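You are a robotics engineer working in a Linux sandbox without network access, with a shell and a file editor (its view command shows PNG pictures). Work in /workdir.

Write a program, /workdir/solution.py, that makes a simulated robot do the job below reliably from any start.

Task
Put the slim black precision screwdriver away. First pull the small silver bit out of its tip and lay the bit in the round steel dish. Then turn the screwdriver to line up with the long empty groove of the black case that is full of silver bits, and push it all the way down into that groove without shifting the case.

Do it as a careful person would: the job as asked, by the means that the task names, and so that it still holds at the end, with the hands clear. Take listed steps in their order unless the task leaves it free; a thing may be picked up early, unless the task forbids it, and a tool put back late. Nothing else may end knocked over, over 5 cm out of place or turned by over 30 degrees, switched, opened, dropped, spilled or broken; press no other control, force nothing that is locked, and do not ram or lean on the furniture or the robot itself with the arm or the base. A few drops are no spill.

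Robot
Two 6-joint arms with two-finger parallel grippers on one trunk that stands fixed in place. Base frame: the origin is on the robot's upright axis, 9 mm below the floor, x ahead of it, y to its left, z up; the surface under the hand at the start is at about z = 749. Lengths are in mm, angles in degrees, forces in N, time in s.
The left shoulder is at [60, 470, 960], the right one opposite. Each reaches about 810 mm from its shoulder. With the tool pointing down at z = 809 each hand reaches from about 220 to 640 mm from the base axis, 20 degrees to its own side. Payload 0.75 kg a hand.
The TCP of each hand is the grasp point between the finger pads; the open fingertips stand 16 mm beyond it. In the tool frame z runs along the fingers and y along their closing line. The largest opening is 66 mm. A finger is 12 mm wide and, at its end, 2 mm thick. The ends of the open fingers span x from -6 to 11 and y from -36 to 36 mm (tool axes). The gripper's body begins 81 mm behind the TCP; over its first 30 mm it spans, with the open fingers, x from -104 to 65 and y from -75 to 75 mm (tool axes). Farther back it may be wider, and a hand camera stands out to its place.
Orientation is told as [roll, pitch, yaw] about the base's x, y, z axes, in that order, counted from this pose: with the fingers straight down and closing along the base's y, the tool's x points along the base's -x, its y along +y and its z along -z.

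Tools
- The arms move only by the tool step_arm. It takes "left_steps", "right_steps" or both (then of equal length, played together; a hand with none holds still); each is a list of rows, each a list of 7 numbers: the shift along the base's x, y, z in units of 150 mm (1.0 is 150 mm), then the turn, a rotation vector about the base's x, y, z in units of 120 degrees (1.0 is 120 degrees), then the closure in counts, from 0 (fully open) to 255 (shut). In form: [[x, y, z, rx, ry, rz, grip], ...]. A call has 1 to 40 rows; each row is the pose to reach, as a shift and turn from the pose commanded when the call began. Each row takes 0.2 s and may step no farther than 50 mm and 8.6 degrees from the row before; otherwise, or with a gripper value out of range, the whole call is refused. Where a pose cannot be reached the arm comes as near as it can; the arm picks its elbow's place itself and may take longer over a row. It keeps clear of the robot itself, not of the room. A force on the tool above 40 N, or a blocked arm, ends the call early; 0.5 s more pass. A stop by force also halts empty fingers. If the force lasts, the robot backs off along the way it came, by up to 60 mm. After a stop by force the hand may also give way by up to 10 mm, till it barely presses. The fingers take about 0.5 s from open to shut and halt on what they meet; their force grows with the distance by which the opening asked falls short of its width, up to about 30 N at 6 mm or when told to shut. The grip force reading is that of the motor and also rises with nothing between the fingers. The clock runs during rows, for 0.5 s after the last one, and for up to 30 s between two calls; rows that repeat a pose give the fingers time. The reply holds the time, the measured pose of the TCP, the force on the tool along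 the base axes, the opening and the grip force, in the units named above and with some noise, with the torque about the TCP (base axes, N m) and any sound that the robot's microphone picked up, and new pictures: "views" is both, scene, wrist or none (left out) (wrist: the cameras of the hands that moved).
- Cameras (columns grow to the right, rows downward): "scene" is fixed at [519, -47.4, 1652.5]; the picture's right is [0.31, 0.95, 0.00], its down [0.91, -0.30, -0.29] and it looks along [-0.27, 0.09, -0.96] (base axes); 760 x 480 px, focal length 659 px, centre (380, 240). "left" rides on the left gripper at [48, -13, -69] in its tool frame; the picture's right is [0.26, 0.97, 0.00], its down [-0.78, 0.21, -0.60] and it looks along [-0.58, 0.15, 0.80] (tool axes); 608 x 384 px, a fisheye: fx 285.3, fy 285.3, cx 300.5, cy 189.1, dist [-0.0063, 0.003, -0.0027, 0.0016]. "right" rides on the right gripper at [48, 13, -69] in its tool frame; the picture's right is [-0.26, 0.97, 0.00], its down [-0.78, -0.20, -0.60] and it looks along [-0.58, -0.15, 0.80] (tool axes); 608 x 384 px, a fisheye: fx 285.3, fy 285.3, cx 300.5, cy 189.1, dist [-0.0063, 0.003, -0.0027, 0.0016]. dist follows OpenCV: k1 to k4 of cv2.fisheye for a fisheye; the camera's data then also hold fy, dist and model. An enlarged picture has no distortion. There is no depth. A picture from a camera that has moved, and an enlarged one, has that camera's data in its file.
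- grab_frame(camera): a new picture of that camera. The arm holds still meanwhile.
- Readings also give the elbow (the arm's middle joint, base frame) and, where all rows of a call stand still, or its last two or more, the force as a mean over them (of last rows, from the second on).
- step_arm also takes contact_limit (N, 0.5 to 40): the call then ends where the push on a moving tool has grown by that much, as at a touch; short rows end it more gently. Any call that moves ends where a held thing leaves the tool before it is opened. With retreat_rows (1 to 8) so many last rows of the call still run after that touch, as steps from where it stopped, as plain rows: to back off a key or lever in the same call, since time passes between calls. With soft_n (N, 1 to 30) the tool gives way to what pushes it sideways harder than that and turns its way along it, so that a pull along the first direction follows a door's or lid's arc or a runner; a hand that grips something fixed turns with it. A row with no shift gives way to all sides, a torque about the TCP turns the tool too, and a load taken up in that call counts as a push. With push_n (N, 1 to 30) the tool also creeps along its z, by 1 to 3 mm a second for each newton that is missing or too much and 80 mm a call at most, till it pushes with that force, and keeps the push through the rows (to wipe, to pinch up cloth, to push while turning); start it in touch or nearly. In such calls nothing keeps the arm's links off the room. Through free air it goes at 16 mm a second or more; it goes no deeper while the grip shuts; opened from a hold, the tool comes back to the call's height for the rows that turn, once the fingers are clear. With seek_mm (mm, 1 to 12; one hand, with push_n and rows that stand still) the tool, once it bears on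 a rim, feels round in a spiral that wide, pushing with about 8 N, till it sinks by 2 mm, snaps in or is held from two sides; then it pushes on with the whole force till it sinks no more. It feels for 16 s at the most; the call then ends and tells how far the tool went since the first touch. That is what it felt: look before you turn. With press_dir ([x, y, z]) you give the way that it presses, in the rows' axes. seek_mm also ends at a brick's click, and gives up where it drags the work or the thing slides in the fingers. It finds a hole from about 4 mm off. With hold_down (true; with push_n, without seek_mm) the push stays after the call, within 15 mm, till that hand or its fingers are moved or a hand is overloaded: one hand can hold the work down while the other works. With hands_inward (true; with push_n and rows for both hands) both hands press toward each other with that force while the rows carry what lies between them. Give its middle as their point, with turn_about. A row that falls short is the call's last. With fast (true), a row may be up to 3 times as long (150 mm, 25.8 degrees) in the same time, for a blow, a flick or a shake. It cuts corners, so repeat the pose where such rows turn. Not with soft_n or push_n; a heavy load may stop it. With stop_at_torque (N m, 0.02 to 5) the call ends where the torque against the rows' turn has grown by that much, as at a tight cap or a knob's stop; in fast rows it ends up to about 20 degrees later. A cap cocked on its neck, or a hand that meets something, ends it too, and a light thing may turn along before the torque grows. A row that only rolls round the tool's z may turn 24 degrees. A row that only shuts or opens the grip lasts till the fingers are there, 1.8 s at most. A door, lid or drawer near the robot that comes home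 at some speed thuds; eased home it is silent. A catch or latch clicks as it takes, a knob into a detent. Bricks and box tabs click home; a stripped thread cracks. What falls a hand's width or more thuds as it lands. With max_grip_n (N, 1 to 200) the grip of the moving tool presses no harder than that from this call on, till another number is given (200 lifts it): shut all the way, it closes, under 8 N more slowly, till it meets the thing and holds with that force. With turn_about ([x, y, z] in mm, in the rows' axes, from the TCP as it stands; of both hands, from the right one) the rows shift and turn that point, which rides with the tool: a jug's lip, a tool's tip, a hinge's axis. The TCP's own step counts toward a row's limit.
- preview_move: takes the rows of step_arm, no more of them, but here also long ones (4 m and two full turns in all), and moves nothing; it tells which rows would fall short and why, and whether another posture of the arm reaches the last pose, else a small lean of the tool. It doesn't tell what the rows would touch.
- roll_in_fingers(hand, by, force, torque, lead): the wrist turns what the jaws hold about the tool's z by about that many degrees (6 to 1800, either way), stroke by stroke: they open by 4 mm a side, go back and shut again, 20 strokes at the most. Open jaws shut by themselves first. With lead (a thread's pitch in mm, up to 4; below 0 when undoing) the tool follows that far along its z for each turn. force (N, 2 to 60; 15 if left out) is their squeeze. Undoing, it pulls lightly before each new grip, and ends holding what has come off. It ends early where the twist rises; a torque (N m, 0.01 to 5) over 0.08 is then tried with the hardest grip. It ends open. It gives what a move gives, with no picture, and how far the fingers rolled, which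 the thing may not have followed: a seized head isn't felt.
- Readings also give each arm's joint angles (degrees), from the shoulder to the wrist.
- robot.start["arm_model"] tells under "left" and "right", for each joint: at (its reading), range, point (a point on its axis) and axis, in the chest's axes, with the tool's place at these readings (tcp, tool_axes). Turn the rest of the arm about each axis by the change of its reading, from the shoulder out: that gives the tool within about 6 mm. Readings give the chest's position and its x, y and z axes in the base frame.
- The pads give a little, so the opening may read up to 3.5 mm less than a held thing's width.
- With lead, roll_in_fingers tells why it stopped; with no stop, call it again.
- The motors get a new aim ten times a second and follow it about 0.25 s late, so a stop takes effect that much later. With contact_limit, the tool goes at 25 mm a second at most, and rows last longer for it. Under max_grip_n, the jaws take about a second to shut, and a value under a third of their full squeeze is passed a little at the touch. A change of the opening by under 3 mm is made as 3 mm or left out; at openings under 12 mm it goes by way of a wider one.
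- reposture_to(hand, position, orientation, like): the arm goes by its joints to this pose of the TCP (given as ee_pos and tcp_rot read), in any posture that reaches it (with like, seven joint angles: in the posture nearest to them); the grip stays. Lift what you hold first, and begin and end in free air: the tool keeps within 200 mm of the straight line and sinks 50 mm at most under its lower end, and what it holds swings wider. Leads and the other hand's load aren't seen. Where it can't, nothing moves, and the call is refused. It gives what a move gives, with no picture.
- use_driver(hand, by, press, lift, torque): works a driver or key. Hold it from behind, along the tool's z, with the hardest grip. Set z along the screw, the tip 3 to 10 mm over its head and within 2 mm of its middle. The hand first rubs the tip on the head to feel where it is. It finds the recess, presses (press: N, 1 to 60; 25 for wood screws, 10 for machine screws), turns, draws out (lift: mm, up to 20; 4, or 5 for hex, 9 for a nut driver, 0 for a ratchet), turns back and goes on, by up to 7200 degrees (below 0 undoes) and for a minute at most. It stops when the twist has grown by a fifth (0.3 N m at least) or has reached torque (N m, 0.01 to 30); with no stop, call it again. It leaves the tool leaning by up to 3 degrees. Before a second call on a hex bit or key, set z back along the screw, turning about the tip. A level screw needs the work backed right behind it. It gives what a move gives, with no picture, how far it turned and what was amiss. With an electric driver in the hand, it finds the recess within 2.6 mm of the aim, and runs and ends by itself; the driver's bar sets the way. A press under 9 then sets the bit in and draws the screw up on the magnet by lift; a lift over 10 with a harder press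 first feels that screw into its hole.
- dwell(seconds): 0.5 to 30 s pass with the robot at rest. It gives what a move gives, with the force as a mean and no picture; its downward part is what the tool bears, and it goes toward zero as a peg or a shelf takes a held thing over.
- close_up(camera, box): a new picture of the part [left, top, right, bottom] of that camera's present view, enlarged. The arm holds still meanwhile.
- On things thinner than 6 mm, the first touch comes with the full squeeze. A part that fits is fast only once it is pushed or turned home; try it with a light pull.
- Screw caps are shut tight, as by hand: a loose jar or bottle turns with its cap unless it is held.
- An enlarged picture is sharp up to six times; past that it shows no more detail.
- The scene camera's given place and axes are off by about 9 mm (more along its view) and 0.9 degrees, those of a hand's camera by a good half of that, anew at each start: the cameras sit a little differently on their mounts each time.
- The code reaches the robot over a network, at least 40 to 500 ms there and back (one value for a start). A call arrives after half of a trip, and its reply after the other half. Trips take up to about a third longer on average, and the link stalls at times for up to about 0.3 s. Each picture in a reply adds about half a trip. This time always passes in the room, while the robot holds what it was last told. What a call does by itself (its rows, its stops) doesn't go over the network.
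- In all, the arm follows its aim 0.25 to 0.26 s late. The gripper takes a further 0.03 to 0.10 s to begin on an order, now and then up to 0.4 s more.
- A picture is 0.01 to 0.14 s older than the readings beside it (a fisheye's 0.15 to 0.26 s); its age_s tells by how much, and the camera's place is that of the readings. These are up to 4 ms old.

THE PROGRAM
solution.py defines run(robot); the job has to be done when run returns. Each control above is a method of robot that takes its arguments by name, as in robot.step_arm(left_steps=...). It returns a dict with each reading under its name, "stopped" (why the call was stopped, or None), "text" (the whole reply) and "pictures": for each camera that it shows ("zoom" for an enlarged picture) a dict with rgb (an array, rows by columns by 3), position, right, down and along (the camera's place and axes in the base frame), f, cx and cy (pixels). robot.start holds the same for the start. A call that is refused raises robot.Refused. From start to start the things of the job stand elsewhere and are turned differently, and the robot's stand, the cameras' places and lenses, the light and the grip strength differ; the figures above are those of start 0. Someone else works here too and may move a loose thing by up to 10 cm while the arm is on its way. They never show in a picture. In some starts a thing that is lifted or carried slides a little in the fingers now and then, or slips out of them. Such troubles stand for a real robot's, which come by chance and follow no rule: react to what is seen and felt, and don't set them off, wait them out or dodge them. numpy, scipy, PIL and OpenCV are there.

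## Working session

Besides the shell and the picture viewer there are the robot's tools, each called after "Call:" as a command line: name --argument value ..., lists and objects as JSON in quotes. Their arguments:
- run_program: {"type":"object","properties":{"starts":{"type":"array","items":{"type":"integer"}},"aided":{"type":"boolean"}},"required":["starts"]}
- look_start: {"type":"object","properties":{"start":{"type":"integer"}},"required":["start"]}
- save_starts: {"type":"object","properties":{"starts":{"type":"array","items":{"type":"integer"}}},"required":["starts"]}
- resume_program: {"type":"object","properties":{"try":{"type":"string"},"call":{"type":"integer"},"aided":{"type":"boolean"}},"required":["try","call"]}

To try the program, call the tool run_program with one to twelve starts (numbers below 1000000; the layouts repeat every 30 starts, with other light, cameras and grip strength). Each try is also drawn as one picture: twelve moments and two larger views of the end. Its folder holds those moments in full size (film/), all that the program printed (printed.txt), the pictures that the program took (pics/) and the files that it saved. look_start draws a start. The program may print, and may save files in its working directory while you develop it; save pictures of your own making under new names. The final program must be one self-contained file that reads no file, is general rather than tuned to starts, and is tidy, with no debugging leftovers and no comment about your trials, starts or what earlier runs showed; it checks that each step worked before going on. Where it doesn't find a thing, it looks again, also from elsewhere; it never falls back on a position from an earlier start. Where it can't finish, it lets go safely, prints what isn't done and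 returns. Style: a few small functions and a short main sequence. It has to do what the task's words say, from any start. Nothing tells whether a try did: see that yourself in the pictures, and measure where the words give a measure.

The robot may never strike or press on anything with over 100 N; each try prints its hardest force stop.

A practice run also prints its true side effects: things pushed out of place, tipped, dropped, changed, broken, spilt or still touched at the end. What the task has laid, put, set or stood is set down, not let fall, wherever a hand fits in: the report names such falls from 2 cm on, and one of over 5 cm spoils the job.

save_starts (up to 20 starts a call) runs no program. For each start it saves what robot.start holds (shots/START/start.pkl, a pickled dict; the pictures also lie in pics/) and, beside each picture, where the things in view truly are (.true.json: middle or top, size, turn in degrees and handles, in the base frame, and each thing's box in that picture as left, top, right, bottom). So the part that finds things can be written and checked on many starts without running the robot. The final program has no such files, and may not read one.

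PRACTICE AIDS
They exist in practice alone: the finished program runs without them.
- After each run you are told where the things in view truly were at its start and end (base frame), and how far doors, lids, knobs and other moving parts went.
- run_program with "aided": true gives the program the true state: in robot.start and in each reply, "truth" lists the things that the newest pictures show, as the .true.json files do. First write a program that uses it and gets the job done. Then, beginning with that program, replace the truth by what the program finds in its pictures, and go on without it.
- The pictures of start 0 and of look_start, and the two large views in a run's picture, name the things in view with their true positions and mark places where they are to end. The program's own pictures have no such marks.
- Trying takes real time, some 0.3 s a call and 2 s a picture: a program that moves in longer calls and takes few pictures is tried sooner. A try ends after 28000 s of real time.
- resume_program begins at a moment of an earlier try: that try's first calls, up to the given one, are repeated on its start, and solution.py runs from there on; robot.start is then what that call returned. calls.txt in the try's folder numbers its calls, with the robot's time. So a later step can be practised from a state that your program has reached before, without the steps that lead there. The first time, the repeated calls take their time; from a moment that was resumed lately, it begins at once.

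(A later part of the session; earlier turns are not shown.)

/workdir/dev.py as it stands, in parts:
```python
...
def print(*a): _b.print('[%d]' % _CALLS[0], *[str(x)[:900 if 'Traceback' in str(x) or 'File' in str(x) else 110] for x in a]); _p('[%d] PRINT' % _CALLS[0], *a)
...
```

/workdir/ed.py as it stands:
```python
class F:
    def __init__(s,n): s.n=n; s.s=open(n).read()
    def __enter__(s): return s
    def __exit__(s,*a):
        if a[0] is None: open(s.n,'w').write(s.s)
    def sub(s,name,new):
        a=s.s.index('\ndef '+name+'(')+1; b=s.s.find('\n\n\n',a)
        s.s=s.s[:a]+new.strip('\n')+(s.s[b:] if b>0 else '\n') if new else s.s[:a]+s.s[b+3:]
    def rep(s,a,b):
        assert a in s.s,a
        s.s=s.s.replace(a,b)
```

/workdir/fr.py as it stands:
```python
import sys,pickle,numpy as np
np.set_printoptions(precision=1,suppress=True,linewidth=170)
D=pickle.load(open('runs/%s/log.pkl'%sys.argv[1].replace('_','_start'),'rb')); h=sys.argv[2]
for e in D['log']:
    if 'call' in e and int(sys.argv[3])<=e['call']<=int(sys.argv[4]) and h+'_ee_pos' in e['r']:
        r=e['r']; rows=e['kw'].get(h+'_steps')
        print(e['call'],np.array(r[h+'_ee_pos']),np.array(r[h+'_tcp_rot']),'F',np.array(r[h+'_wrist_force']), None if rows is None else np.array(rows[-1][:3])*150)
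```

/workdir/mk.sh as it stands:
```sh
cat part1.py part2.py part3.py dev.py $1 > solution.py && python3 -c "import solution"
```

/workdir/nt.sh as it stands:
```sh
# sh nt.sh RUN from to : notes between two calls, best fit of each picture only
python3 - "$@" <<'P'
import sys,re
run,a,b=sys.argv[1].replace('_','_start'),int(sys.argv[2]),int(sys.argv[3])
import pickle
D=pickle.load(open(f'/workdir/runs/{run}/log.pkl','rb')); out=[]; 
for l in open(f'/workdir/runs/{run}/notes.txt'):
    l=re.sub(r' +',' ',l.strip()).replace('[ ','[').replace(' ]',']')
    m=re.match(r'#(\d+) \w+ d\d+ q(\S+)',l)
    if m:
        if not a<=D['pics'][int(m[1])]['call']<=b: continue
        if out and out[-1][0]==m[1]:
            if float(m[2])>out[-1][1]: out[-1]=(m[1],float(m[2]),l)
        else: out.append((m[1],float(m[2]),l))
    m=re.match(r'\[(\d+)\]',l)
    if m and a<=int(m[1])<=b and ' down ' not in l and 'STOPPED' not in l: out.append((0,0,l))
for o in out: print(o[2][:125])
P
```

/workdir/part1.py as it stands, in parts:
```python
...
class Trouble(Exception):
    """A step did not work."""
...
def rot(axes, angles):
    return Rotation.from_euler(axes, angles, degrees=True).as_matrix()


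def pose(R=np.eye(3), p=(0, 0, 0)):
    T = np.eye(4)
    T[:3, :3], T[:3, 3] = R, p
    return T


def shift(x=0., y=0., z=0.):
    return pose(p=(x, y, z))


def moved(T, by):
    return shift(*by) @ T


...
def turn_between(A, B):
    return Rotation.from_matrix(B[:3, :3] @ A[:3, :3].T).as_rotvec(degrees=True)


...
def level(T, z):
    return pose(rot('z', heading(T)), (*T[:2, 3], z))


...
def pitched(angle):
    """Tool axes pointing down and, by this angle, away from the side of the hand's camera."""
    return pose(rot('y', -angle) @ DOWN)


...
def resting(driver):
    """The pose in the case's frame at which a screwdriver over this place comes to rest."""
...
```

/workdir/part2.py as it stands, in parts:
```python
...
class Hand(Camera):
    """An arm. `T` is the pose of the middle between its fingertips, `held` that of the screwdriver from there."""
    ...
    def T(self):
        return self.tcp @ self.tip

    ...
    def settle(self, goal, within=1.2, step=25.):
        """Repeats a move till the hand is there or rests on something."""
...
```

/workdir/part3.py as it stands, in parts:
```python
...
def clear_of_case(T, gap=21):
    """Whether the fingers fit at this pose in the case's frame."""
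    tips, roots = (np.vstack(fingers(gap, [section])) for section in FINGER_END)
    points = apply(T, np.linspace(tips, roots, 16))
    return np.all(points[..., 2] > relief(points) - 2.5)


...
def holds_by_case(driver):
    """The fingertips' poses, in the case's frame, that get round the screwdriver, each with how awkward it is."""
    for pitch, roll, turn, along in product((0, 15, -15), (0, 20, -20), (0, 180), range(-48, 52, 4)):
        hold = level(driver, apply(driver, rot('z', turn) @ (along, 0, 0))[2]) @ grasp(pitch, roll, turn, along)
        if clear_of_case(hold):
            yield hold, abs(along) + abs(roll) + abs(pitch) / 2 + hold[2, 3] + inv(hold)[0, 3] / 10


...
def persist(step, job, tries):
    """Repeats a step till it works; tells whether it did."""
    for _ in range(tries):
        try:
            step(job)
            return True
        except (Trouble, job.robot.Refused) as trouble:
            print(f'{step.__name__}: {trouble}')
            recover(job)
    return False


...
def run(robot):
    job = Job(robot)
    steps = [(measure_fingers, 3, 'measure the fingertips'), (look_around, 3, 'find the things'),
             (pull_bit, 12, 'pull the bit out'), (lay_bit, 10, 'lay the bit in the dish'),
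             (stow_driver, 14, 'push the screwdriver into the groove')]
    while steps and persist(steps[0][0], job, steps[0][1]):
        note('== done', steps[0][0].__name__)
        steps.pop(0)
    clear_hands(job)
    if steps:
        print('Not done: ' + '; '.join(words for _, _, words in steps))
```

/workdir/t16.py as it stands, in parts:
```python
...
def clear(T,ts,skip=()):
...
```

Call:
run_program --starts '[134,128,131,115]' --aided true

```text
start 134: the program ran to its end; ended at 708 s after 487 calls; force stops 0; side effects: none; picture: runs/044_start134/film.png
truly, at the start (base frame, mm): precision screwdriver middle [531.0, 39.0, 739.0], turned 1.0 degrees; steel parts dish middle [400.0, 321.0, 748.0], turned -99.0 degrees; bit case groove top [428.0, -99.0, 740.0], turned 161.0 degrees; nut socket bit middle [431.0, -155.0, 754.0], turned 161.0 degrees; nut socket bit middle [444.0, -160.0, 754.0], turned 161.0 degrees; thick hex bit middle [434.0, -145.0, 754.0], turned 161.0 degrees; thin hex bit middle [438.0, -134.0, 754.0], turned 161.0 degrees; nut socket bit middle [458.0, -164.0, 754.0], turned 161.0 degrees; thick hex bit middle [448.0, -149.0, 754.0], turned 161.0 degrees; thin hex bit middle [451.0, -139.0, 754.0], turned 161.0 degrees; flat-tip bit middle [441.0, -124.0, 754.0], turned 161.0 degrees; thick hex bit middle [462.0, -154.0, 754.0], turned 161.0 degrees; nut socket bit middle [472.0, -169.0, 754.0], turned 161.0 degrees; pointed bit middle [445.0, -114.0, 754.0], turned 161.0 degrees; flat-tip bit middle [455.0, -129.0, 754.0], turned 161.0 degrees; nut socket bit middle [448.0, -104.0, 754.0], turned 161.0 degrees
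truly, at the end (base frame, mm): precision screwdriver middle [408.0, -91.0, 740.0], turned -18.0 degrees; steel parts dish middle [400.0, 321.0, 748.0], turned -99.0 degrees; bit case groove top [430.0, -100.0, 740.0], turned 162.0 degrees; cross-head bit middle [403.0, 316.0, 749.0], turned -173.0 degrees; nut socket bit middle [433.0, -155.0, 754.0], turned 162.0 degrees; nut socket bit middle [447.0, -160.0, 754.0], turned 162.0 degrees
truly, parts that move: checker test button slides from 0 (shut) to 2 (open) mm: -0 at the start, -0 to -0 on the way, -0 at the end; charger start button slides from 0 (shut) to 2 (open) mm: -0 at the start, -0 to -0 on the way, -0 at the end; kitchen scale tare button slides from 0 (shut) to 2 (open) mm: -0 at the start, -0 to -0 on the way, -0 at the end
[50] pull_bit: the left arm was stopped: stopped in row 4 (left hand): the held thing left the tool; the commanded 
[173] stow_driver: the right arm was stopped: stopped in row 6 (right hand): the held thing left the tool; the comma
[188] stow_driver: the screwdriver is no longer where the right hand saw it
[226] stow_driver: the right arm was stopped: stopped in row 4 (right hand): the held thing left the tool; the comma
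[314] stow_driver: the right arm was stopped: stopped in row 4 (right hand): the held thing left the tool; the comma
[344] stow_driver: the right arm was stopped: stopped in row 4 (right hand): the held thing left the tool; the comma
[383] stow_driver: the right arm was stopped: stopped in row 7 (right hand): the held thing left the tool; the comma
[485] stow_driver: forced drop by the wall
[487] Not done: push the screwdriver into the groove

start 128: the program ran to its end; ended at 260 s after 213 calls; force stops 0; side effects: none; picture: runs/044_start128/film.png
truly, at the start (base frame, mm): precision screwdriver middle [455.0, -10.0, 747.0], turned -2.0 degrees; steel parts dish middle [373.0, 168.0, 755.0], turned -87.0 degrees; bit case groove top [345.0, -143.0, 747.0], turned 158.0 degrees; nut socket bit middle [399.0, -220.0, 762.0], turned 158.0 degrees; nut socket bit middle [386.0, -215.0, 762.0], turned 158.0 degrees; thick hex bit middle [403.0, -210.0, 762.0], turned 158.0 degrees; nut socket bit middle [373.0, -210.0, 762.0], turned 158.0 degrees; thin hex bit middle [408.0, -200.0, 762.0], turned 158.0 degrees; thick hex bit middle [390.0, -205.0, 762.0], turned 158.0 degrees; thin hex bit middle [394.0, -195.0, 762.0], turned 158.0 degrees; flat-tip bit middle [412.0, -190.0, 762.0], turned 158.0 degrees; thick hex bit middle [377.0, -199.0, 762.0], turned 158.0 degrees; nut socket bit middle [359.0, -204.0, 761.0], turned 158.0 degrees; pointed bit middle [416.0, -180.0, 762.0], turned 158.0 degrees; flat-tip bit middle [398.0, -185.0, 762.0], turned 158.0 degrees; nut socket bit middle [420.0, -170.0, 762.0], turned 158.0 degrees
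truly, at the end (base frame, mm): precision screwdriver middle [339.0, 15.0, 747.0], turned -66.0 degrees; steel parts dish middle [373.0, 168.0, 755.0], turned -87.0 degrees; bit case groove top [345.0, -143.0, 747.0], turned 158.0 degrees; nut socket bit middle [373.0, -210.0, 762.0], turned 158.0 degrees; nut socket bit middle [386.0, -215.0, 762.0], turned 158.0 degrees; nut socket bit middle [359.0, -204.0, 761.0], turned 158.0 degrees; nut socket bit middle [399.0, -220.0, 762.0], turned 158.0 degrees; nut socket bit middle [346.0, -199.0, 762.0], turned 158.0 degrees; thick hex bit middle [377.0, -199.0, 762.0], turned 158.0 degrees; thick hex bit middle [390.0, -205.0, 762.0], turned 158.0 degrees; thick hex bit middle [363.0, -194.0, 762.0], turned 158.0 degrees; thick hex bit middle [403.0, -210.0, 762.0], turned 158.0 degrees; thick hex bit middle [350.0, -189.0, 762.0], turned 158.0 degrees; pliers middle [553.0, -618.0, 748.0], turned 93.0 degrees; kitchen scale tare button middle [527.0, -300.0, 760.0], slid to -0.0 (shut 0.0, open 2.0); thin hex bit middle [381.0, -189.0, 762.0], turned 158.0 degrees
truly, parts that move: kitchen scale tare button slides from 0 (shut) to 2 (open) mm: -0 at the start, -0 to -0 on the way, -0 at the end
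[101] stow_driver: the case is no longer where the right hand saw it
[116] stow_driver: the case is no longer where the right hand saw it
[135] stow_driver: the case is no longer where the right hand saw it
[151] stow_driver: the case is no longer where the right hand saw it
[166] stow_driver: the case is no longer where the right hand saw it
[181] stow_driver: the case is no longer where the right hand saw it
[198] stow_driver: the case is no longer where the right hand saw it
[213] Not done: push the screwdriver into the groove

start 131: the program ran to its end; ended at 380 s after 262 calls; force stops 0; side effects: none; picture: runs/044_start131/film.png
truly, at the start (base frame, mm): precision screwdriver middle [442.0, 27.0, 751.0], turned 2.0 degrees; steel parts dish middle [381.0, 211.0, 759.0], turned 103.0 degrees; bit case groove top [341.0, -113.0, 752.0], turned 162.0 degrees; nut socket bit middle [372.0, -178.0, 766.0], turned 162.0 degrees; nut socket bit middle [386.0, -182.0, 766.0], turned 162.0 degrees; nut socket bit middle [359.0, -173.0, 766.0], turned 162.0 degrees; nut socket bit middle [345.0, -169.0, 766.0], turned 162.0 degrees; nut socket bit middle [400.0, -187.0, 766.0], turned 162.0 degrees; thick hex bit middle [362.0, -163.0, 766.0], turned 162.0 degrees; nut socket bit middle [389.0, -126.0, 766.0], turned 162.0 degrees; nut socket bit middle [376.0, -122.0, 766.0], turned 162.0 degrees; nut socket bit middle [403.0, -131.0, 766.0], turned 162.0 degrees; nut socket bit middle [362.0, -117.0, 766.0], turned 162.0 degrees; nut socket bit middle [417.0, -135.0, 766.0], turned 162.0 degrees; bit case middle [375.0, -124.0, 755.0], turned 162.0 degrees; kitchen scale tare button middle [532.0, -258.0, 764.0], slid to -0.0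 (shut 0.0, open 2.0)
truly, at the end (base frame, mm): precision screwdriver middle [302.0, -152.0, 751.0], turned 75.0 degrees; steel parts dish middle [379.0, 212.0, 759.0], turned 103.0 degrees; bit case groove top [352.0, -100.0, 752.0], turned 163.0 degrees; brass tip cleaner middle [563.0, 642.0, 758.0], turned -3.0 degrees; cross-head bit middle [379.0, 205.0, 760.0], turned -14.0 degrees; pliers middle [578.0, -574.0, 753.0], turned 97.0 degrees; motor driver board middle [563.0, 381.0, 750.0], turned -3.0 degrees; solder reel middle [588.0, 576.0, 755.0], turned 17.0 degrees; nut socket bit middle [357.0, -155.0, 766.0], turned 163.0 degrees; nut socket bit middle [371.0, -159.0, 766.0], turned 163.0 degrees; nut socket bit middle [385.0, -164.0, 766.0], turned 163.0 degrees; nut socket bit middle [398.0, -168.0, 766.0], turned 163.0 degrees; nut socket bit middle [412.0, -172.0, 766.0], turned 163.0 degrees; kitchen scale tare button middle [532.0, -258.0, 764.0], slid to -0.0 (shut 0.0, open 2.0); thick hex bit middle [360.0, -145.0, 766.0], turned 163.0 degrees; thick hex bit middle [374.0, -149.0, 766.0], turned 163.0 degrees
truly, parts that move: kitchen scale tare button slides from 0 (shut) to 2 (open) mm: -0 at the start, -0 to -0 on the way, -0 at the end; checker test button slides from 0 (shut) to 2 (open) mm: -0 at the start, -0 to -0 on the way, -0 at the end; charger start button slides from 0 (shut) to 2 (open) mm: -0 at the start, -0 to -0 on the way, -0 at the end
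[129] stow_driver: forced drop by the wall
[157] stow_driver: the screwdriver lay too close to the case to be gripped
[184] stow_driver: the right hand does not get to its place
[223] stow_driver: the right hand does not get to its place
[258] stow_driver: the right hand does not get to its place
solution.py:407: RuntimeWarning: Degrees of freedom <= 0 for slice
  axis = np.linalg.eigh(np.cov(patch.T))[1][:, -1]
  c *= np.true_divide(1, fact)
  c *= np.true_divide(1, fact)
[262] le "solution.py", line 935, in take_driver
    free_driver(job)
    ~~~~~~~~~~~^^^^^
  File "solution.py", line 884, in free_driver
    driver = driver_by_case(before, picture(job.scene, CASE, scene_case, 110), scene_case)
  File "solution.py", line 407, in driver_by_case
    axis = np.linalg.eigh(np.cov(patch.T))[1][:, -1]
           ~~~~~~~~~~~~~~^^^^^^^^^^^^^^^^^
    w, vt = gufunc(a, signature=signature)
            ~~~~~~^^^^^^^^^^^^^^^^^^^^^^^^
    raise LinAlgError("Eigenvalues did not converge")
numpy.linalg.LinAlgError: Eigenvalues did not converge

start 115: the program ran to its end; ended at 324 s after 231 calls; force stops 0; side effects: none; picture: runs/044_start115/film.png
truly, at the start (base frame, mm): precision screwdriver middle [504.0, -41.0, 754.0], turned 0.0 degrees; steel parts dish middle [372.0, 215.0, 763.0], turned -76.0 degrees; bit case groove top [397.0, -177.0, 755.0], turned 159.0 degrees; nut socket bit middle [439.0, -248.0, 769.0], turned 160.0 degrees; nut socket bit middle [453.0, -253.0, 769.0], turned 160.0 degrees; nut socket bit middle [426.0, -243.0, 769.0], turned 160.0 degrees; nut socket bit middle [412.0, -238.0, 769.0], turned 160.0 degrees; nut socket bit middle [399.0, -233.0, 769.0], turned 160.0 degrees; thick hex bit middle [443.0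, -238.0, 769.0], turned 160.0 degrees; thick hex bit middle [457.0, -243.0, 769.0], turned 160.0 degrees; thick hex bit middle [430.0, -233.0, 769.0], turned 160.0 degrees; thick hex bit middle [416.0, -228.0, 769.0], turned 160.0 degrees; thin hex bit middle [447.0, -228.0, 769.0], turned 160.0 degrees; thin hex bit middle [461.0, -233.0, 769.0], turned 160.0 degrees; thin hex bit middle [433.0, -223.0, 769.0], turned 160.0 degrees; thick hex bit middle [402.0, -223.0, 769.0], turned 160.0 degrees
truly, at the end (base frame, mm): precision screwdriver middle [340.0, 3.0, 755.0], turned -64.0 degrees; steel parts dish middle [370.0, 215.0, 763.0], turned -76.0 degrees; bit case groove top [397.0, -177.0, 755.0], turned 159.0 degrees; nut socket bit middle [399.0, -233.0, 769.0], turned 160.0 degrees; nut socket bit middle [412.0, -238.0, 769.0], turned 160.0 degrees; nut socket bit middle [426.0, -243.0, 769.0], turned 160.0 degrees; nut socket bit middle [439.0, -248.0, 769.0], turned 160.0 degrees; cross-head bit middle [373.0, 211.0, 764.0], turned -10.0 degrees; thick hex bit middle [402.0, -223.0, 769.0], turned 160.0 degrees; nut socket bit middle [453.0, -253.0, 769.0], turned 160.0 degrees; thick hex bit middle [416.0, -228.0, 769.0], turned 160.0 degrees; thick hex bit middle [430.0, -233.0, 769.0], turned 160.0 degrees; thick hex bit middle [443.0, -238.0, 769.0], turned 160.0 degrees; thin hex bit middle [406.0, -213.0, 769.0], turned 160.0 degrees; thin hex bit middle [420.0, -218.0, 769.0], turned 160.0 degrees; thick hex bit middle [457.0, -243.0, 769.0], turned 160.0 degrees
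[116] stow_driver: the case is no longer where the right hand saw it
[131] stow_driver: the case is no longer where the right hand saw it
[146] stow_driver: the case is no longer where the right hand saw it
[165] stow_driver: the case is no longer where the right hand saw it
[183] stow_driver: the case is no longer where the right hand saw it
[199] stow_driver: the case is no longer where the right hand saw it
[217] stow_driver: the case is no longer where the right hand saw it
[231] Not done: push the screwdriver into the groove
```

```bash
cd /workdir && sh nt.sh 044_131 120 225 | cut -c1-118; python3 fr.py 044_131 right 168 184
```

```text
#42 case d5 q0.80 [382.3 -125.6 741.8] [0. -0.4 -2.6] [-0.3 0. -0.1]
[123] TRUE [1.5 24.7 38.] 90 groove [341. -113. 162.] seen-true [-0.7 -24. -0.3]
[124] held q 0.9 0.7 11.4 [-9.6 -0.4 -6.1] [-11.3 0.3 -4.6] [2. 1.3 -0.4]
[126] TRUE [0.2 25.3 29.] 91 groove [341. -113. 162.] seen-true [-0.3 -25. 0.2]
[128] TRUE [-0.8 25. 6.] 91 groove [341. -113. 162.]
[129] PRINT stow_driver: forced drop by the wall
[132] by case (array([-60.3, -0.6, 6.]), 89, np.float64(0.0))
[133] TRUE [-0.8 25. 6.] 91 groove [341. -113. 162.]
#46 case d12 q0.75 [376.1 -133.6 740.] [6.1 2.9 -0.7] [-0.2 1.7 -0.9]
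#49 case d12 q0.75 [376.1 -133.6 740.1] [0.4 -12.4 -22.7] [-0.1 1.7 0.1]
[140] push 6 [-65.3 67.5 6.] [-66.1 9.5 6.]
#50 case d12 q0.93 [374.9 -136.3 739.2] [-1.1 -2.7 -0.8] [0. 0. 0.1]
#51 case d6 q0.90 [376.8 -136.7 739.1] [1.9 -0.3 -0.2] [-0.3 0.1 -0.]
[157] PRINT stow_driver: the screwdriver lay too close to the case to be gripped
[162] by case (array([-59.9, -49.8, 6.]), 92, np.float64(0.0))
[163] TRUE [-49.1 25. 6.] 91 groove [341. -113. 162.]
#54 case d12 q0.75 [375.7 -133.8 739.4] [4.2 -0.3 -1.3] [-0. 1.9 4.1]
#57 case d12 q0.75 [375.6 -133.7 739.5] [-0.4 -0. -1.2] [0. 1.8 -0.]
[171] rescue hold [-24. 0. -6.] [0. 0. 0.]
#59 case d12 q0.83 [378.1 -122.3 740.8] [3.6 0.7 0.1] [-0. 2.1 4.2]
#60 case d13 q0.95 [381.9 -127.2 738.3] [3.8 -4.9 -2.5] [-0.2 -1.5 -0.7]
#61 case d7 q0.99 [384.3 -127.9 738.1] [2.4 -0.7 -0.2] [-0. -0.5 -0.4]
[184] PRINT stow_driver: the right hand does not get to its place
[188] by case None
[189] TRUE [-55.4 28.2 6.] 91 groove [346. -108. 162.]
#75 screw d12 q1.00 [308.1 -157.1 750.4] [5.6 7.9 3.7] [-3. 0.9 -3.4]
[207] handover right [0. -5. 0.] 0.0
#77 screw d12 q0.96 [307.8 -151.2 749.5] [-6.6 -8. 24.8] [-1.8 0.6 0.1]
#78 screw d13 q0.99 [307.6 -151.6 748.3] [-0.3 -0.4 -1.2] [-0.7 0.2 -0.3]
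#79 screw d7 q0.99 [308.7 -152.1 747.8] [1.1 -0.5 -0.6] [0.1 -0. -0.2]
[223] PRINT stow_driver: the right hand does not get to its place
172 [ 362.7 -162.5  886.9] [ 2.4  0.9 70.3] F [11.7 12.9 -3. ] [  3.6 -46.3  -4.3]
175 [ 362.2 -162.9  886.3] [ 2.5  1.  70.3] F [6.3 5.3 0.1] [-0.2  1.2 -6.3]
176 [ 296.2 -175.6  835.3] [ 2.   0.9 70.8] F [10.6 11.2 -4.5] [-67.4  -9.1 -48.2]
177 [ 295.1 -172.9  831.2] [ 2.4  0.9 70.9] F [ -8.3 -10.5   2.6] [  0.9   3.5 -13.4]
178 [ 296.8 -171.6  833.8] [ 2.1  0.5 70.8] F [-1.  -1.5 -9.1] [ 4.4  2.7 15.2]
179 [ 295.9 -172.5  833.3] [ 2.2  0.8 71.1] F [-1.9 -1.6  3.7] [ -5.4  -6.3 -15.9]
181 [ 295.6 -176.8  793.3] [ 0.8  0.9 70.2] F [2.6 2.  5.8] [ -2.4  -5.7 -41.4]
182 [ 296.1 -176.1  793.5] [ 0.9  0.6 70.2] F [-1.7  0.5 -7.7] [ 8.6  7.5 15.6]
184 [ 305.7 -166.4  778.7] [-0.5 -1.5 69.4] F [-6.6 -8.1 21.2] [  1.9   1.  -39.3]
```

```bash
cd /workdir && python3 - <<'P'
from ed import F
with F('part1.py') as f:
    f.rep("np.cov(patch.T)","np.cov(patch.T, bias=True)")
with F('part3.py') as f:
    f.rep('''        if clear_of_case(hold):
            yield hold, abs(along) + abs(roll) + abs(pitch) / 2 + hold[2, 3] + inv(hold)[0, 3] / 10
''','''        room = sum(all(clear_of_case(shift(x, y) @ hold) for x in (-by, by) for y in (-by, by)) for by in (3, 5, 7, 9))
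        if room:
            yield hold, abs(along) + abs(roll) + abs(pitch) / 2 + hold[2, 3] + inv(hold)[0, 3] / 10 - 15 * room
''')
    f.rep("except (Trouble, job.robot.Refused) as trouble:","except (Trouble, job.robot.Refused, ValueError, cv2.error) as trouble:")
    f.rep("(pull_bit, 12,","(pull_bit, 16,")
    f.rep("(stow_driver, 14,","(stow_driver, 20,")
P
cat > hook4.py <<'P'
# practice only: the first laying lets the screwdriver go beside the case's near wall
_lay, _grip, _todo = lay_driver, Hand.grip, [1]
def _g(self, gap):
    if gap == 17 and _todo:
        _todo.pop()
        self.settle(moved(self.T, (25 + self.T[0, 3] * 7 % 6) * (self.T @ self.held)[:3, 1]))
        _grip(self, 17); _todo.append(0); _todo.clear()
        raise Trouble('forced drop by the wall')
    _grip(self, gap)
Hand.grip = _g
def lay_driver(job):
    try: _lay(job)
    except Trouble as t:
        if 'forced' in str(t): job.laid = False
        raise
_persist = persist
def persist(step, job, tries): return _persist(step, job, min(tries, 8))
P
sh mk.sh hook4.py; python3 - <<'P'
import time,solution as s,numpy as np
for d in (s.pose(s.rot('z',92),(-59.9,-49.8,6)), s.resting(s.pose(s.rot('z',37),(-42.4,-71.9,0))), s.pose(s.rot('z',90),(-70,0,6)), s.pose(s.rot('z',90),(-76,0,6)), s.resting(s.pose(s.rot('z',88),(-23,0,0))), s.resting(s.pose(s.rot('z',60),(0,10,0)))):
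    t=time.time(); h=list(s.holds_by_case(d)); b=min(h,key=lambda c:c[1]) if h else None
    print(len(h), None if b is None else ((np.linalg.inv(d)@b[0])[:3,3], s.turn_between(s.pitched(0), np.linalg.inv(s.level(d,0))@b[0]), round(b[1])), round(time.time()-t,1))
P
```

```text
114 (array([-32.,   0.,  -6.]), array([ 0.,  0., -0.]), -36) 0.2
342 (array([-2.1,  0. , -5.6]), array([0., 0., 0.]), -47) 0.3
150 (array([ 0. , -1.5, -4. ]), array([-20.,   0.,   0.]), 7) 0.2
300 (array([ 0. , -1.5, -4. ]), array([-20.,   0.,   0.]), -38) 0.3
0 None 0.1
450 (array([ 0., -0., -6.]), array([  0.,   0., 180.]), -26) 0.4
```

Call:
run_program --starts '[128,131,115,118]' --aided true

```text
start 128: the program ran to its end; ended at 340 s after 260 calls; force stops 0; side effects: none; picture: runs/045_start128/film.png
truly, at the start (base frame, mm): precision screwdriver middle [455.0, -10.0, 747.0], turned -2.0 degrees; steel parts dish middle [373.0, 168.0, 755.0], turned -87.0 degrees; bit case groove top [345.0, -143.0, 747.0], turned 158.0 degrees; nut socket bit middle [399.0, -220.0, 762.0], turned 158.0 degrees; nut socket bit middle [386.0, -215.0, 762.0], turned 158.0 degrees; thick hex bit middle [403.0, -210.0, 762.0], turned 158.0 degrees; nut socket bit middle [373.0, -210.0, 762.0], turned 158.0 degrees; thin hex bit middle [408.0, -200.0, 762.0], turned 158.0 degrees; thick hex bit middle [390.0, -205.0, 762.0], turned 158.0 degrees; thin hex bit middle [394.0, -195.0, 762.0], turned 158.0 degrees; flat-tip bit middle [412.0, -190.0, 762.0], turned 158.0 degrees; thick hex bit middle [377.0, -199.0, 762.0], turned 158.0 degrees; nut socket bit middle [359.0, -204.0, 761.0], turned 158.0 degrees; pointed bit middle [416.0, -180.0, 762.0], turned 158.0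 degrees; flat-tip bit middle [398.0, -185.0, 762.0], turned 158.0 degrees; nut socket bit middle [420.0, -170.0, 762.0], turned 158.0 degrees
truly, at the end (base frame, mm): precision screwdriver middle [345.0, -143.0, 754.0], turned 159.0 degrees; steel parts dish middle [373.0, 168.0, 755.0], turned -87.0 degrees; bit case groove top [346.0, -143.0, 747.0], turned 158.0 degrees; nut socket bit middle [373.0, -209.0, 761.0], turned 158.0 degrees; nut socket bit middle [386.0, -215.0, 762.0], turned 158.0 degrees; nut socket bit middle [359.0, -204.0, 761.0], turned 158.0 degrees; nut socket bit middle [400.0, -220.0, 762.0], turned 158.0 degrees; nut socket bit middle [346.0, -198.0, 762.0], turned 158.0 degrees; thick hex bit middle [377.0, -199.0, 762.0], turned 158.0 degrees; thick hex bit middle [390.0, -205.0, 762.0], turned 158.0 degrees; thick hex bit middle [363.0, -194.0, 762.0], turned 158.0 degrees; thick hex bit middle [404.0, -210.0, 762.0], turned 158.0 degrees; pliers middle [553.0, -618.0, 748.0], turned 93.0 degrees; kitchen scale tare button middle [527.0, -300.0, 760.0], slid to -0.0 (shut 0.0, open 2.0); thin hex bit middle [381.0, -189.0, 762.0], turned 158.0 degrees; thin hex bit middle [394.0, -194.0, 762.0], turned 158.0 degrees
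truly, parts that move: kitchen scale tare button slides from 0 (shut) to 2 (open) mm: -0 at the start, -0 to -0 on the way, -0 at the end
[46] pull_bit: the right arm was stopped: stopped in row 4 (right hand): the held thing left the tool; the commande
[78] pull_bit: the right arm was stopped: stopped in row 4 (right hand): the held thing left the tool; the commande
[105] pull_bit: the right arm was stopped: stopped in row 4 (right hand): the held thing left the tool; the commande
[136] pull_bit: the right arm was stopped: stopped in row 4 (right hand): the held thing left the tool; the commande
[234] stow_driver: matmul: Input operand 1 does not have enough dimensions (has 0, gufunc core with signature (n?,k)

start 131: the program ran to its end; ended at 247 s after 168 calls; force stops 0; side effects: none; picture: runs/045_start131/film.png
truly, at the start (base frame, mm): precision screwdriver middle [442.0, 27.0, 751.0], turned 2.0 degrees; steel parts dish middle [381.0, 211.0, 759.0], turned 103.0 degrees; bit case groove top [341.0, -113.0, 752.0], turned 162.0 degrees; nut socket bit middle [372.0, -178.0, 766.0], turned 162.0 degrees; nut socket bit middle [386.0, -182.0, 766.0], turned 162.0 degrees; nut socket bit middle [359.0, -173.0, 766.0], turned 162.0 degrees; nut socket bit middle [345.0, -169.0, 766.0], turned 162.0 degrees; nut socket bit middle [400.0, -187.0, 766.0], turned 162.0 degrees; thick hex bit middle [362.0, -163.0, 766.0], turned 162.0 degrees; nut socket bit middle [389.0, -126.0, 766.0], turned 162.0 degrees; nut socket bit middle [376.0, -122.0, 766.0], turned 162.0 degrees; nut socket bit middle [403.0, -131.0, 766.0], turned 162.0 degrees; nut socket bit middle [362.0, -117.0, 766.0], turned 162.0 degrees; nut socket bit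 middle [417.0, -135.0, 766.0], turned 162.0 degrees; bit case middle [375.0, -124.0, 755.0], turned 162.0 degrees; kitchen scale tare button middle [532.0, -258.0, 764.0], slid to -0.0 (shut 0.0, open 2.0)
truly, at the end (base frame, mm): precision screwdriver middle [342.0, -111.0, 758.0], turned 73.0 degrees; steel parts dish middle [380.0, 211.0, 759.0], turned 103.0 degrees; bit case groove top [341.0, -113.0, 752.0], turned 162.0 degrees; cross-head bit middle [378.0, 206.0, 760.0], turned 166.0 degrees; nut socket bit middle [359.0, -173.0, 766.0], turned 162.0 degrees; nut socket bit middle [345.0, -169.0, 766.0], turned 162.0 degrees; nut socket bit middle [373.0, -178.0, 766.0], turned 162.0 degrees; pliers middle [578.0, -574.0, 753.0], turned 97.0 degrees; nut socket bit middle [387.0, -182.0, 766.0], turned 162.0 degrees; nut socket bit middle [400.0, -187.0, 766.0], turned 162.0 degrees; thick hex bit middle [362.0, -163.0, 766.0], turned 162.0 degrees; thick hex bit middle [376.0, -167.0, 766.0], turned 162.0 degrees; thick hex bit middle [390.0, -172.0, 766.0], turned 162.0 degrees; thick hex bit middle [404.0, -176.0, 766.0], turned 162.0 degrees; thin hex bit middle [366.0, -152.0, 766.0], turned 162.0 degrees; thin hex bit middle [352.0, -148.0, 766.0], turned 162.0 degrees
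truly, parts that move: kitchen scale tare button slides from 0 (shut) to 2 (open) mm: -0 at the start, -0 to -0 on the way, -0 at the end; checker test button slides from 0 (shut) to 2 (open) mm: -0 at the start, -0 to -0 on the way, -0 at the end; charger start button slides from 0 (shut) to 2 (open) mm: -0 at the start, -0 to -0 on the way, -0 at the end
[79] lay_bit: the bit is not seen in the dish
[142] stow_driver: matmul: Input operand 1 does not have enough dimensions (has 0, gufunc core with signature (n?,k)

start 115: the program ran to its end; ended at 188 s after 132 calls; force stops 0; side effects: none; picture: runs/045_start115/film.png
truly, at the start (base frame, mm): precision screwdriver middle [504.0, -41.0, 754.0], turned 0.0 degrees; steel parts dish middle [372.0, 215.0, 763.0], turned -76.0 degrees; bit case groove top [397.0, -177.0, 755.0], turned 159.0 degrees; nut socket bit middle [439.0, -248.0, 769.0], turned 160.0 degrees; nut socket bit middle [453.0, -253.0, 769.0], turned 160.0 degrees; nut socket bit middle [426.0, -243.0, 769.0], turned 160.0 degrees; nut socket bit middle [412.0, -238.0, 769.0], turned 160.0 degrees; nut socket bit middle [399.0, -233.0, 769.0], turned 160.0 degrees; thick hex bit middle [443.0, -238.0, 769.0], turned 160.0 degrees; thick hex bit middle [457.0, -243.0, 769.0], turned 160.0 degrees; thick hex bit middle [430.0, -233.0, 769.0], turned 160.0 degrees; thick hex bit middle [416.0, -228.0, 769.0], turned 160.0 degrees; thin hex bit middle [447.0, -228.0, 769.0], turned 160.0 degrees; thin hex bit middle [461.0, -233.0, 769.0], turned 160.0 degrees; thin hex bit middle [433.0, -223.0, 769.0], turned 160.0 degrees; thick hex bit middle [402.0, -223.0, 769.0], turned 160.0 degrees
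truly, at the end (base frame, mm): precision screwdriver middle [397.0, -179.0, 762.0], turned -21.0 degrees; steel parts dish middle [371.0, 215.0, 763.0], turned -76.0 degrees; bit case groove top [397.0, -177.0, 755.0], turned 159.0 degrees; nut socket bit middle [398.0, -233.0, 769.0], turned 160.0 degrees; nut socket bit middle [412.0, -238.0, 769.0], turned 160.0 degrees; nut socket bit middle [426.0, -243.0, 769.0], turned 160.0 degrees; nut socket bit middle [439.0, -248.0, 769.0], turned 160.0 degrees; cross-head bit middle [373.0, 210.0, 764.0], turned -8.0 degrees; nut socket bit middle [453.0, -253.0, 769.0], turned 160.0 degrees; thick hex bit middle [416.0, -228.0, 769.0], turned 160.0 degrees; thick hex bit middle [430.0, -233.0, 769.0], turned 160.0 degrees; thick hex bit middle [443.0, -238.0, 769.0], turned 160.0 degrees; thin hex bit middle [406.0, -212.0, 769.0], turned 160.0 degrees; thick hex bit middle [457.0, -243.0, 769.0], turned 160.0 degrees; thin hex bit middle [420.0, -217.0, 769.0], turned 160.0 degrees; thin hex bit middle [433.0, -223.0, 769.0], turned 160.0 degrees
[106] stow_driver: matmul: Input operand 1 does not have enough dimensions (has 0, gufunc core with signature (n?,k)

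start 118: the program ran to its end; ended at 263 s after 191 calls; force stops 0; side effects: none; picture: runs/045_start118/film.png
truly, at the start (base frame, mm): precision screwdriver middle [526.0, 90.0, 740.0], turned 6.0 degrees; steel parts dish middle [382.0, 365.0, 748.0], turned -175.0 degrees; bit case groove top [436.0, -58.0, 741.0], turned 166.0 degrees; nut socket bit middle [443.0, -113.0, 755.0], turned 166.0 degrees; nut socket bit middle [457.0, -117.0, 755.0], turned 166.0 degrees; nut socket bit middle [472.0, -120.0, 755.0], turned 166.0 degrees; thick hex bit middle [446.0, -103.0, 755.0], turned 166.0 degrees; nut socket bit middle [486.0, -124.0, 755.0], turned 166.0 degrees; thick hex bit middle [460.0, -106.0, 755.0], turned 166.0 degrees; thick hex bit middle [474.0, -109.0, 755.0], turned 166.0 degrees; thin hex bit middle [449.0, -92.0, 755.0], turned 166.0 degrees; nut socket bit middle [500.0, -127.0, 755.0], turned 166.0 degrees; thin hex bit middle [463.0, -95.0, 755.0], turned 166.0 degrees; thick hex bit middle [488.0, -113.0, 755.0], turned 166.0 degrees; thin hex bit middle [477.0, -99.0, 755.0], turned 166.0 degrees; flat-tip bit middle [451.0, -81.0, 755.0], turned 166.0 degrees
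truly, at the end (base frame, mm): precision screwdriver middle [436.0, -57.0, 747.0], turned -15.0 degrees; steel parts dish middle [381.0, 365.0, 748.0], turned -175.0 degrees; bit case groove top [436.0, -58.0, 741.0], turned 166.0 degrees; cross-head bit middle [382.0, 360.0, 749.0], turned 6.0 degrees; motor driver board middle [621.0, 451.0, 739.0], turned 1.0 degrees; brass tip cleaner middle [601.0, 711.0, 747.0], turned 1.0 degrees
truly, parts that move: checker test button slides from 0 (shut) to 2 (open) mm: -0 at the start, -0 to -0 on the way, -0 at the end; charger start button slides from 0 (shut) to 2 (open) mm: -0 at the start, -0 to -0 on the way, -0 at the end; kitchen scale tare button slides from 0 (shut) to 2 (open) mm: -0 at the start, -0 to -0 on the way, -0 at the end
[166] stow_driver: matmul: Input operand 1 does not have enough dimensions (has 0, gufunc core with signature (n?,k)
```

```bash
cd /workdir && ls && cat hook4.py && cat mk.sh mkfinal.sh && wc -l part*.py
```

```text
an1.py
an2.py
an3.py
arm.py
base.py
bycase.pkl
chk.py
dev.py
dishrows.pkl
e1.py
e2.py
e3.py
e4.py
e5.py
ed.py
f1.py
f2.py
final_v1.py
final_v2.py
final_v3.py
fr.py
hook1.py
hook2.py
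hook3.py
hook4.py
kin.py
ld.py
lg.py
lk1.py
m1.py
m2.py
m3.py
mk.sh
mkfinal.sh
mont.py
nt.sh
o1.py
o2.py
o3.py
o4.py
o5.py
o6.py
o7.py
o8.py
ov.py
p1.py
part1.py
part1_old.py
part1_v3.py
part2.py
part2_v1.py
part2_v3.py
part3.py
part3_old.py
part3_v1.py
part3_v3.py
pics
refit.py
runs
see.py
sh2.py
sh3.py
shots
show.py
solution.py
start0
summ.py
t1.py
t10.py
t11.py
t12.py
t13.py
t14.py
t15.py
t16.py
t17.py
t18.py
t19.py
t2.py
t20.py
t21.py
t22.py
t23.py
t24.py
t25.py
t26.py
t27.py
t28.py
t29.py
t3.py
t30.py
t31.py
t4.py
t5.py
t6.py
t7.py
t8.py
t9.py
v
wide.pkl
x1.py
# practice only: the first laying lets the screwdriver go beside the case's near wall
_lay, _grip, _todo = lay_driver, Hand.grip, [1]
def _g(self, gap):
    if gap == 17 and _todo:
        _todo.pop()
        self.settle(moved(self.T, (25 + self.T[0, 3] * 7 % 6) * (self.T @ self.held)[:3, 1]))
        _grip(self, 17); _todo.append(0); _todo.clear()
        raise Trouble('forced drop by the wall')
    _grip(self, gap)
Hand.grip = _g
def lay_driver(job):
    try: _lay(job)
    except Trouble as t:
        if 'forced' in str(t): job.laid = False
        raise
_persist = persist
def persist(step, job, tries): return _persist(step, job, min(tries, 8))
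cat part1.py part2.py part3.py dev.py $1 > solution.py && python3 -c "import solution"
cat part1.py part2.py part3.py | grep -vE '^\s*(note|truth)\(' > solution.py && python3 -c "import solution" && wc -l solution.py
   485 part1.py
   422 part1_old.py
   485 part1_v3.py
   187 part2.py
   180 part2_v1.py
   183 part2_v3.py
   555 part3.py
   398 part3_old.py
   537 part3_v1.py
   547 part3_v3.py
  3979 total
```

```bash
cd /workdir && cat part2.py
```

```text
# ---------------------------------------------------------------- cameras and arms

class Camera:
    """`table` is the table's height for this camera, rough till it is measured; `offset` corrects its place."""

    def __init__(self, robot, name):
        self.robot, self.name, self.table, self.held = robot, name, 740., None
        self.wide, self.offset = View(robot.start['pictures'][name]), np.zeros(3)

    def look(self, points=None, margin=0):
        """A new picture: the whole view, or enlarged around the points with a margin in mm."""
        if points is None:
            reply = self.robot.grab_frame(camera=self.name)
        else:
            uv, size = self.wide.project(points - self.offset), np.array(self.wide.light.shape[::-1])
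            margin *= self.wide.scale(points.mean(0))
            border = np.array([60 * self.wide.fisheye, 0])
            low = np.clip(uv.min(0) - margin, border, size - border - 40)
            high = np.clip(uv.max(0) + margin, low + 40, size - border)
            reply = self.robot.close_up(camera=self.name, box=[int(x) for x in (*low, *high)])
        view = View(next(iter(reply['pictures'].values())))
        view.pose = moved(view.pose, self.offset)
        return view


class Hand(Camera):
    """An arm. `T` is the pose of the middle between its fingertips, `held` that of the screwdriver from there."""

    PLAY = np.array([.14, .95, .38, .1, .16, .14])    # how far friction lets each joint trail its command
    NOTICE = np.array([.04, .06, .07, .15, .12, .15])  # the least change of a joint that is worth a command
    BULK = [(0, 0, -200), (48, 0, -69), (-42, 0, -95), (0, 67, -95), (0, -67, -95)]  # wrist, camera and gripper

    def __init__(self, robot, side):
        super().__init__(robot, side)
        self.sign = 1 if side == 'right' else -1
        self.shoulder = np.array([60., -470. * self.sign, 960.])
        self.tip, self.closure, self.other = shift(z=16), 0, None
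        self.read(robot.start)
        self.mount = inv(self.tcp) @ self.wide.pose
        self.aim, self.way, self.play = self.q, np.zeros(6), self.PLAY

    @property
    def T(self):
        return self.tcp @ self.tip

    @property
    def loaded(self):
        return self.closure == 255 and self.gap > .8

    @property
    def pressing(self):
        return self.force[2] > 13

    def read(self, reply):
        self.tcp = pose(rot('xyz', reply[self.name + '_tcp_rot']) @ DOWN, reply[self.name + '_ee_pos'])
        self.q, self.gap = self.joints(self.tcp), reply[self.name + '_finger_gap']
        self.force = np.array(reply[self.name + '_wrist_force'])

    def forward(self, q):
        upper = rot('ZY', [self.sign * q[0], q[1]])
        lower = upper @ rot('y', q[2])
        R = lower @ rot('ZYZ', [self.sign * q[3], q[4], self.sign * q[5]])
        return pose(R, self.shoulder + upper @ (60, 0, 300) + 300 * lower[:, 2] + 200 * R[:, 2])

    def joints(self, tcp):
        wrist = apply(tcp, (0, 0, -200)) - self.shoulder
        upper, kink = np.hypot(60, 300), np.arctan2(60, 300)
        bend = np.arccos(np.clip((wrist @ wrist - upper ** 2 - 300 ** 2) / (600 * upper), -1, 1))
        lean = np.arctan2(norm(wrist[:2]), wrist[2]) - np.arctan2(300 * np.sin(bend), upper + 300 * np.cos(bend))
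        swing = np.arctan2(wrist[1], wrist[0])
        lower = Rotation.from_euler('ZY', [swing, lean + bend])
        a, b, c = (lower.inv() * Rotation.from_matrix(tcp[:3, :3])).as_euler('ZYZ')
        return np.degrees([self.sign * swing, lean - kink, bend + kink, self.sign * a, b, self.sign * c])

    def stretch(self, T):
        """How far the wrist is from the shoulder with the fingertips at this pose."""
        return norm(apply(T @ inv(self.tip), (0, 0, -200)) - self.shoulder)

    def cramp(self, T):
        """How much too near the trunk the hand is at this pose."""
        return 200 - apply(T @ inv(self.tip), self.BULK)[:, 0].min()

    def strain(self, T):
        """How far a pose lies outside what the arm reaches with ease."""
        q = self.joints(T @ inv(self.tip))
        wrist = max(20 - q[4], abs(q[3]) - 140, abs(q[5]) - 150, 0)
        return max(self.stretch(T) - 560, 0) + 2 * max(self.cramp(T) + 12, 0) + 5 * wrist

    def within_reach(self, T):
        inward = self.shoulder - apply(T @ inv(self.tip), (0, 0, -200))
        T = moved(T, inward * max(1 - 580 / norm(inward), 0))
        return shift(max(self.cramp(T), 0)) @ T

    def command(self, aims, **options):
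        """Sends joint angles as rows, with more rows between those that lie far apart; tells why it ended early."""
        path, last = [], self.aim
        for aim in aims:
            A, B = self.forward(last), self.forward(aim)
            count = int(max(apart(A, B) / 45, norm(turn_between(A, B)) / 8)) + 1
            path += list(np.linspace(last, aim, count + 1)[1:])
            last = aim
        for first in range(0, len(path), 40):
            A, part = self.forward(self.aim), path[first:first + 40]
            rows = [[*((B - A)[:3, 3] / 150), *(turn_between(A, B) / 120), self.closure]
                    for B in map(self.forward, part)]
            reply = self.robot.step_arm(**{self.name + '_steps': rows}, **options)
            self.read(reply)
            self.other.read(reply)
            self.aim = self.q if reply['stopped'] else part[-1]
            if reply['stopped']:
                return reply['stopped']

    def move(self, goal, step=25., touching=False):
        """Goes straight to the goal, leading each joint by its play, and learns from where it ends up."""
        if self.stretch(goal) > 600:
            raise Trouble(f'the {self.name} hand does not reach far enough')
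        ahead = self.joints(goal @ inv(self.tip)) - self.q
        if abs(ahead[3] + ahead[5]) > 120:
            halfway = self.forward(self.q + ahead / 2) @ self.tip
            self.move(pose(halfway[:3, :3], (self.T + goal)[:3, 3] / 2), step)
        start, way, at, aims = self.T, np.zeros(6), self.q, []
        turn, travel = turn_between(start, goal), (goal - start)[:3, 3]
        count = int(max(norm(travel) / step, norm(turn) / 5)) + 1
        for share in np.arange(1, count + 1) / count:
            q = self.joints(pose(turned(share * turn) @ start[:3, :3], start[:3, 3] + share * travel) @ inv(self.tip))
            worth = abs(q - at) > self.NOTICE
            way, at = np.where(worth, np.sign(q - at), way), np.where(worth, q, at)
            aims.append(at + way * self.play)
        stopped = self.command(aims + aims[-1:] * 2)
        if stopped:
            raise Trouble(f'the {self.name} arm was stopped: {stopped}')
        if not touching:
            miss = (at - self.q) * abs(way)
            miss *= np.where(abs(miss) > .3, 1, .6)
            turned_back = (way * self.way < 0) & (norm(travel) < 30) & (norm(turn) < 5)
            play = np.clip(self.play + .5 * turned_back * way * miss, .5 * self.PLAY, 1.5 * self.PLAY)
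            self.aim, self.play = self.aim - miss + way * (play - self.play), play
        self.way = np.where(way != 0, way, self.way)

    def settle(self, goal, within=1.2, step=25.):
        """Repeats a move till the hand is there or rests on something."""
        for _ in range(8):
            self.move(goal, step)
            if max(apart(goal, self.T), norm(turn_between(self.T, goal))) < within or self.pressing:
                break
        if apart(goal, self.T) > within + 8:
            raise Trouble(f'the {self.name} hand does not get to its place')

    def lowered(self, T, depth):
        """A pose farther down and a little toward the shoulder: so the soft arm presses without dragging."""
        inward = (self.shoulder - T[:3, 3]) * (1, 1, 0)
        return moved(T, depth * (.45 * inward / norm(inward) - UP))

    def touch_down(self, goal, above, below, must_touch=True):
        """Goes down in small steps, from so far above the goal to so far below, till something holds the hand back."""
        self.settle(self.lowered(goal, -above), 1 + above / 10)
        for depth in np.arange(3 - above, below + 1, 3):
            before = self.T[2, 3]
            self.move(self.lowered(goal, depth), 8, touching=True)
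            note('   down', depth, self.T[2, 3] - before, self.T[2, 3] - goal[2, 3] + depth, self.force)
            lag = self.T[2, 3] - goal[2, 3] + depth
            if before - self.T[2, 3] < 1 and lag > (4 if self.force[2] > 2 else 9):
                return
        if must_touch:
            raise Trouble(f'the {self.name} hand felt nothing under it')

    def grip(self, gap):
        """Sets the opening with the arm at ease; 0 shuts the fingers with their full force."""
        self.closure = round(255 * (1 - gap / 66))
        self.command([self.q] * 6)

    def look(self, points=None, margin=0):
        self.wide.pose = self.tcp @ self.mount
        view = super().look(points, margin)
        view.hidden |= view.cover(placed(self.T, fingers(self.gap, WHOLE_FINGER)), 4)
        return view

    def find_fingertips(self):
        """Where the open fingers are from the TCP, by the hand's own camera, and how well that fits."""
        ends, roots = fingers(self.gap, FINGER_END), fingers(self.gap, FINGER_ROOT)
        self.wide.pose = self.tcp @ self.mount
        view = super().look(np.vstack(placed(self.T, ends)), 16)
        part = Part(ends, without_glints(view.light, 5), .03, lambda T: view.cover(placed(T, roots), 2))
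        T, shares = fit(view, self.T, [part], (8, 8, 8, .4, .4, .4))
        return inv(self.tcp) @ T, shares[0]
```

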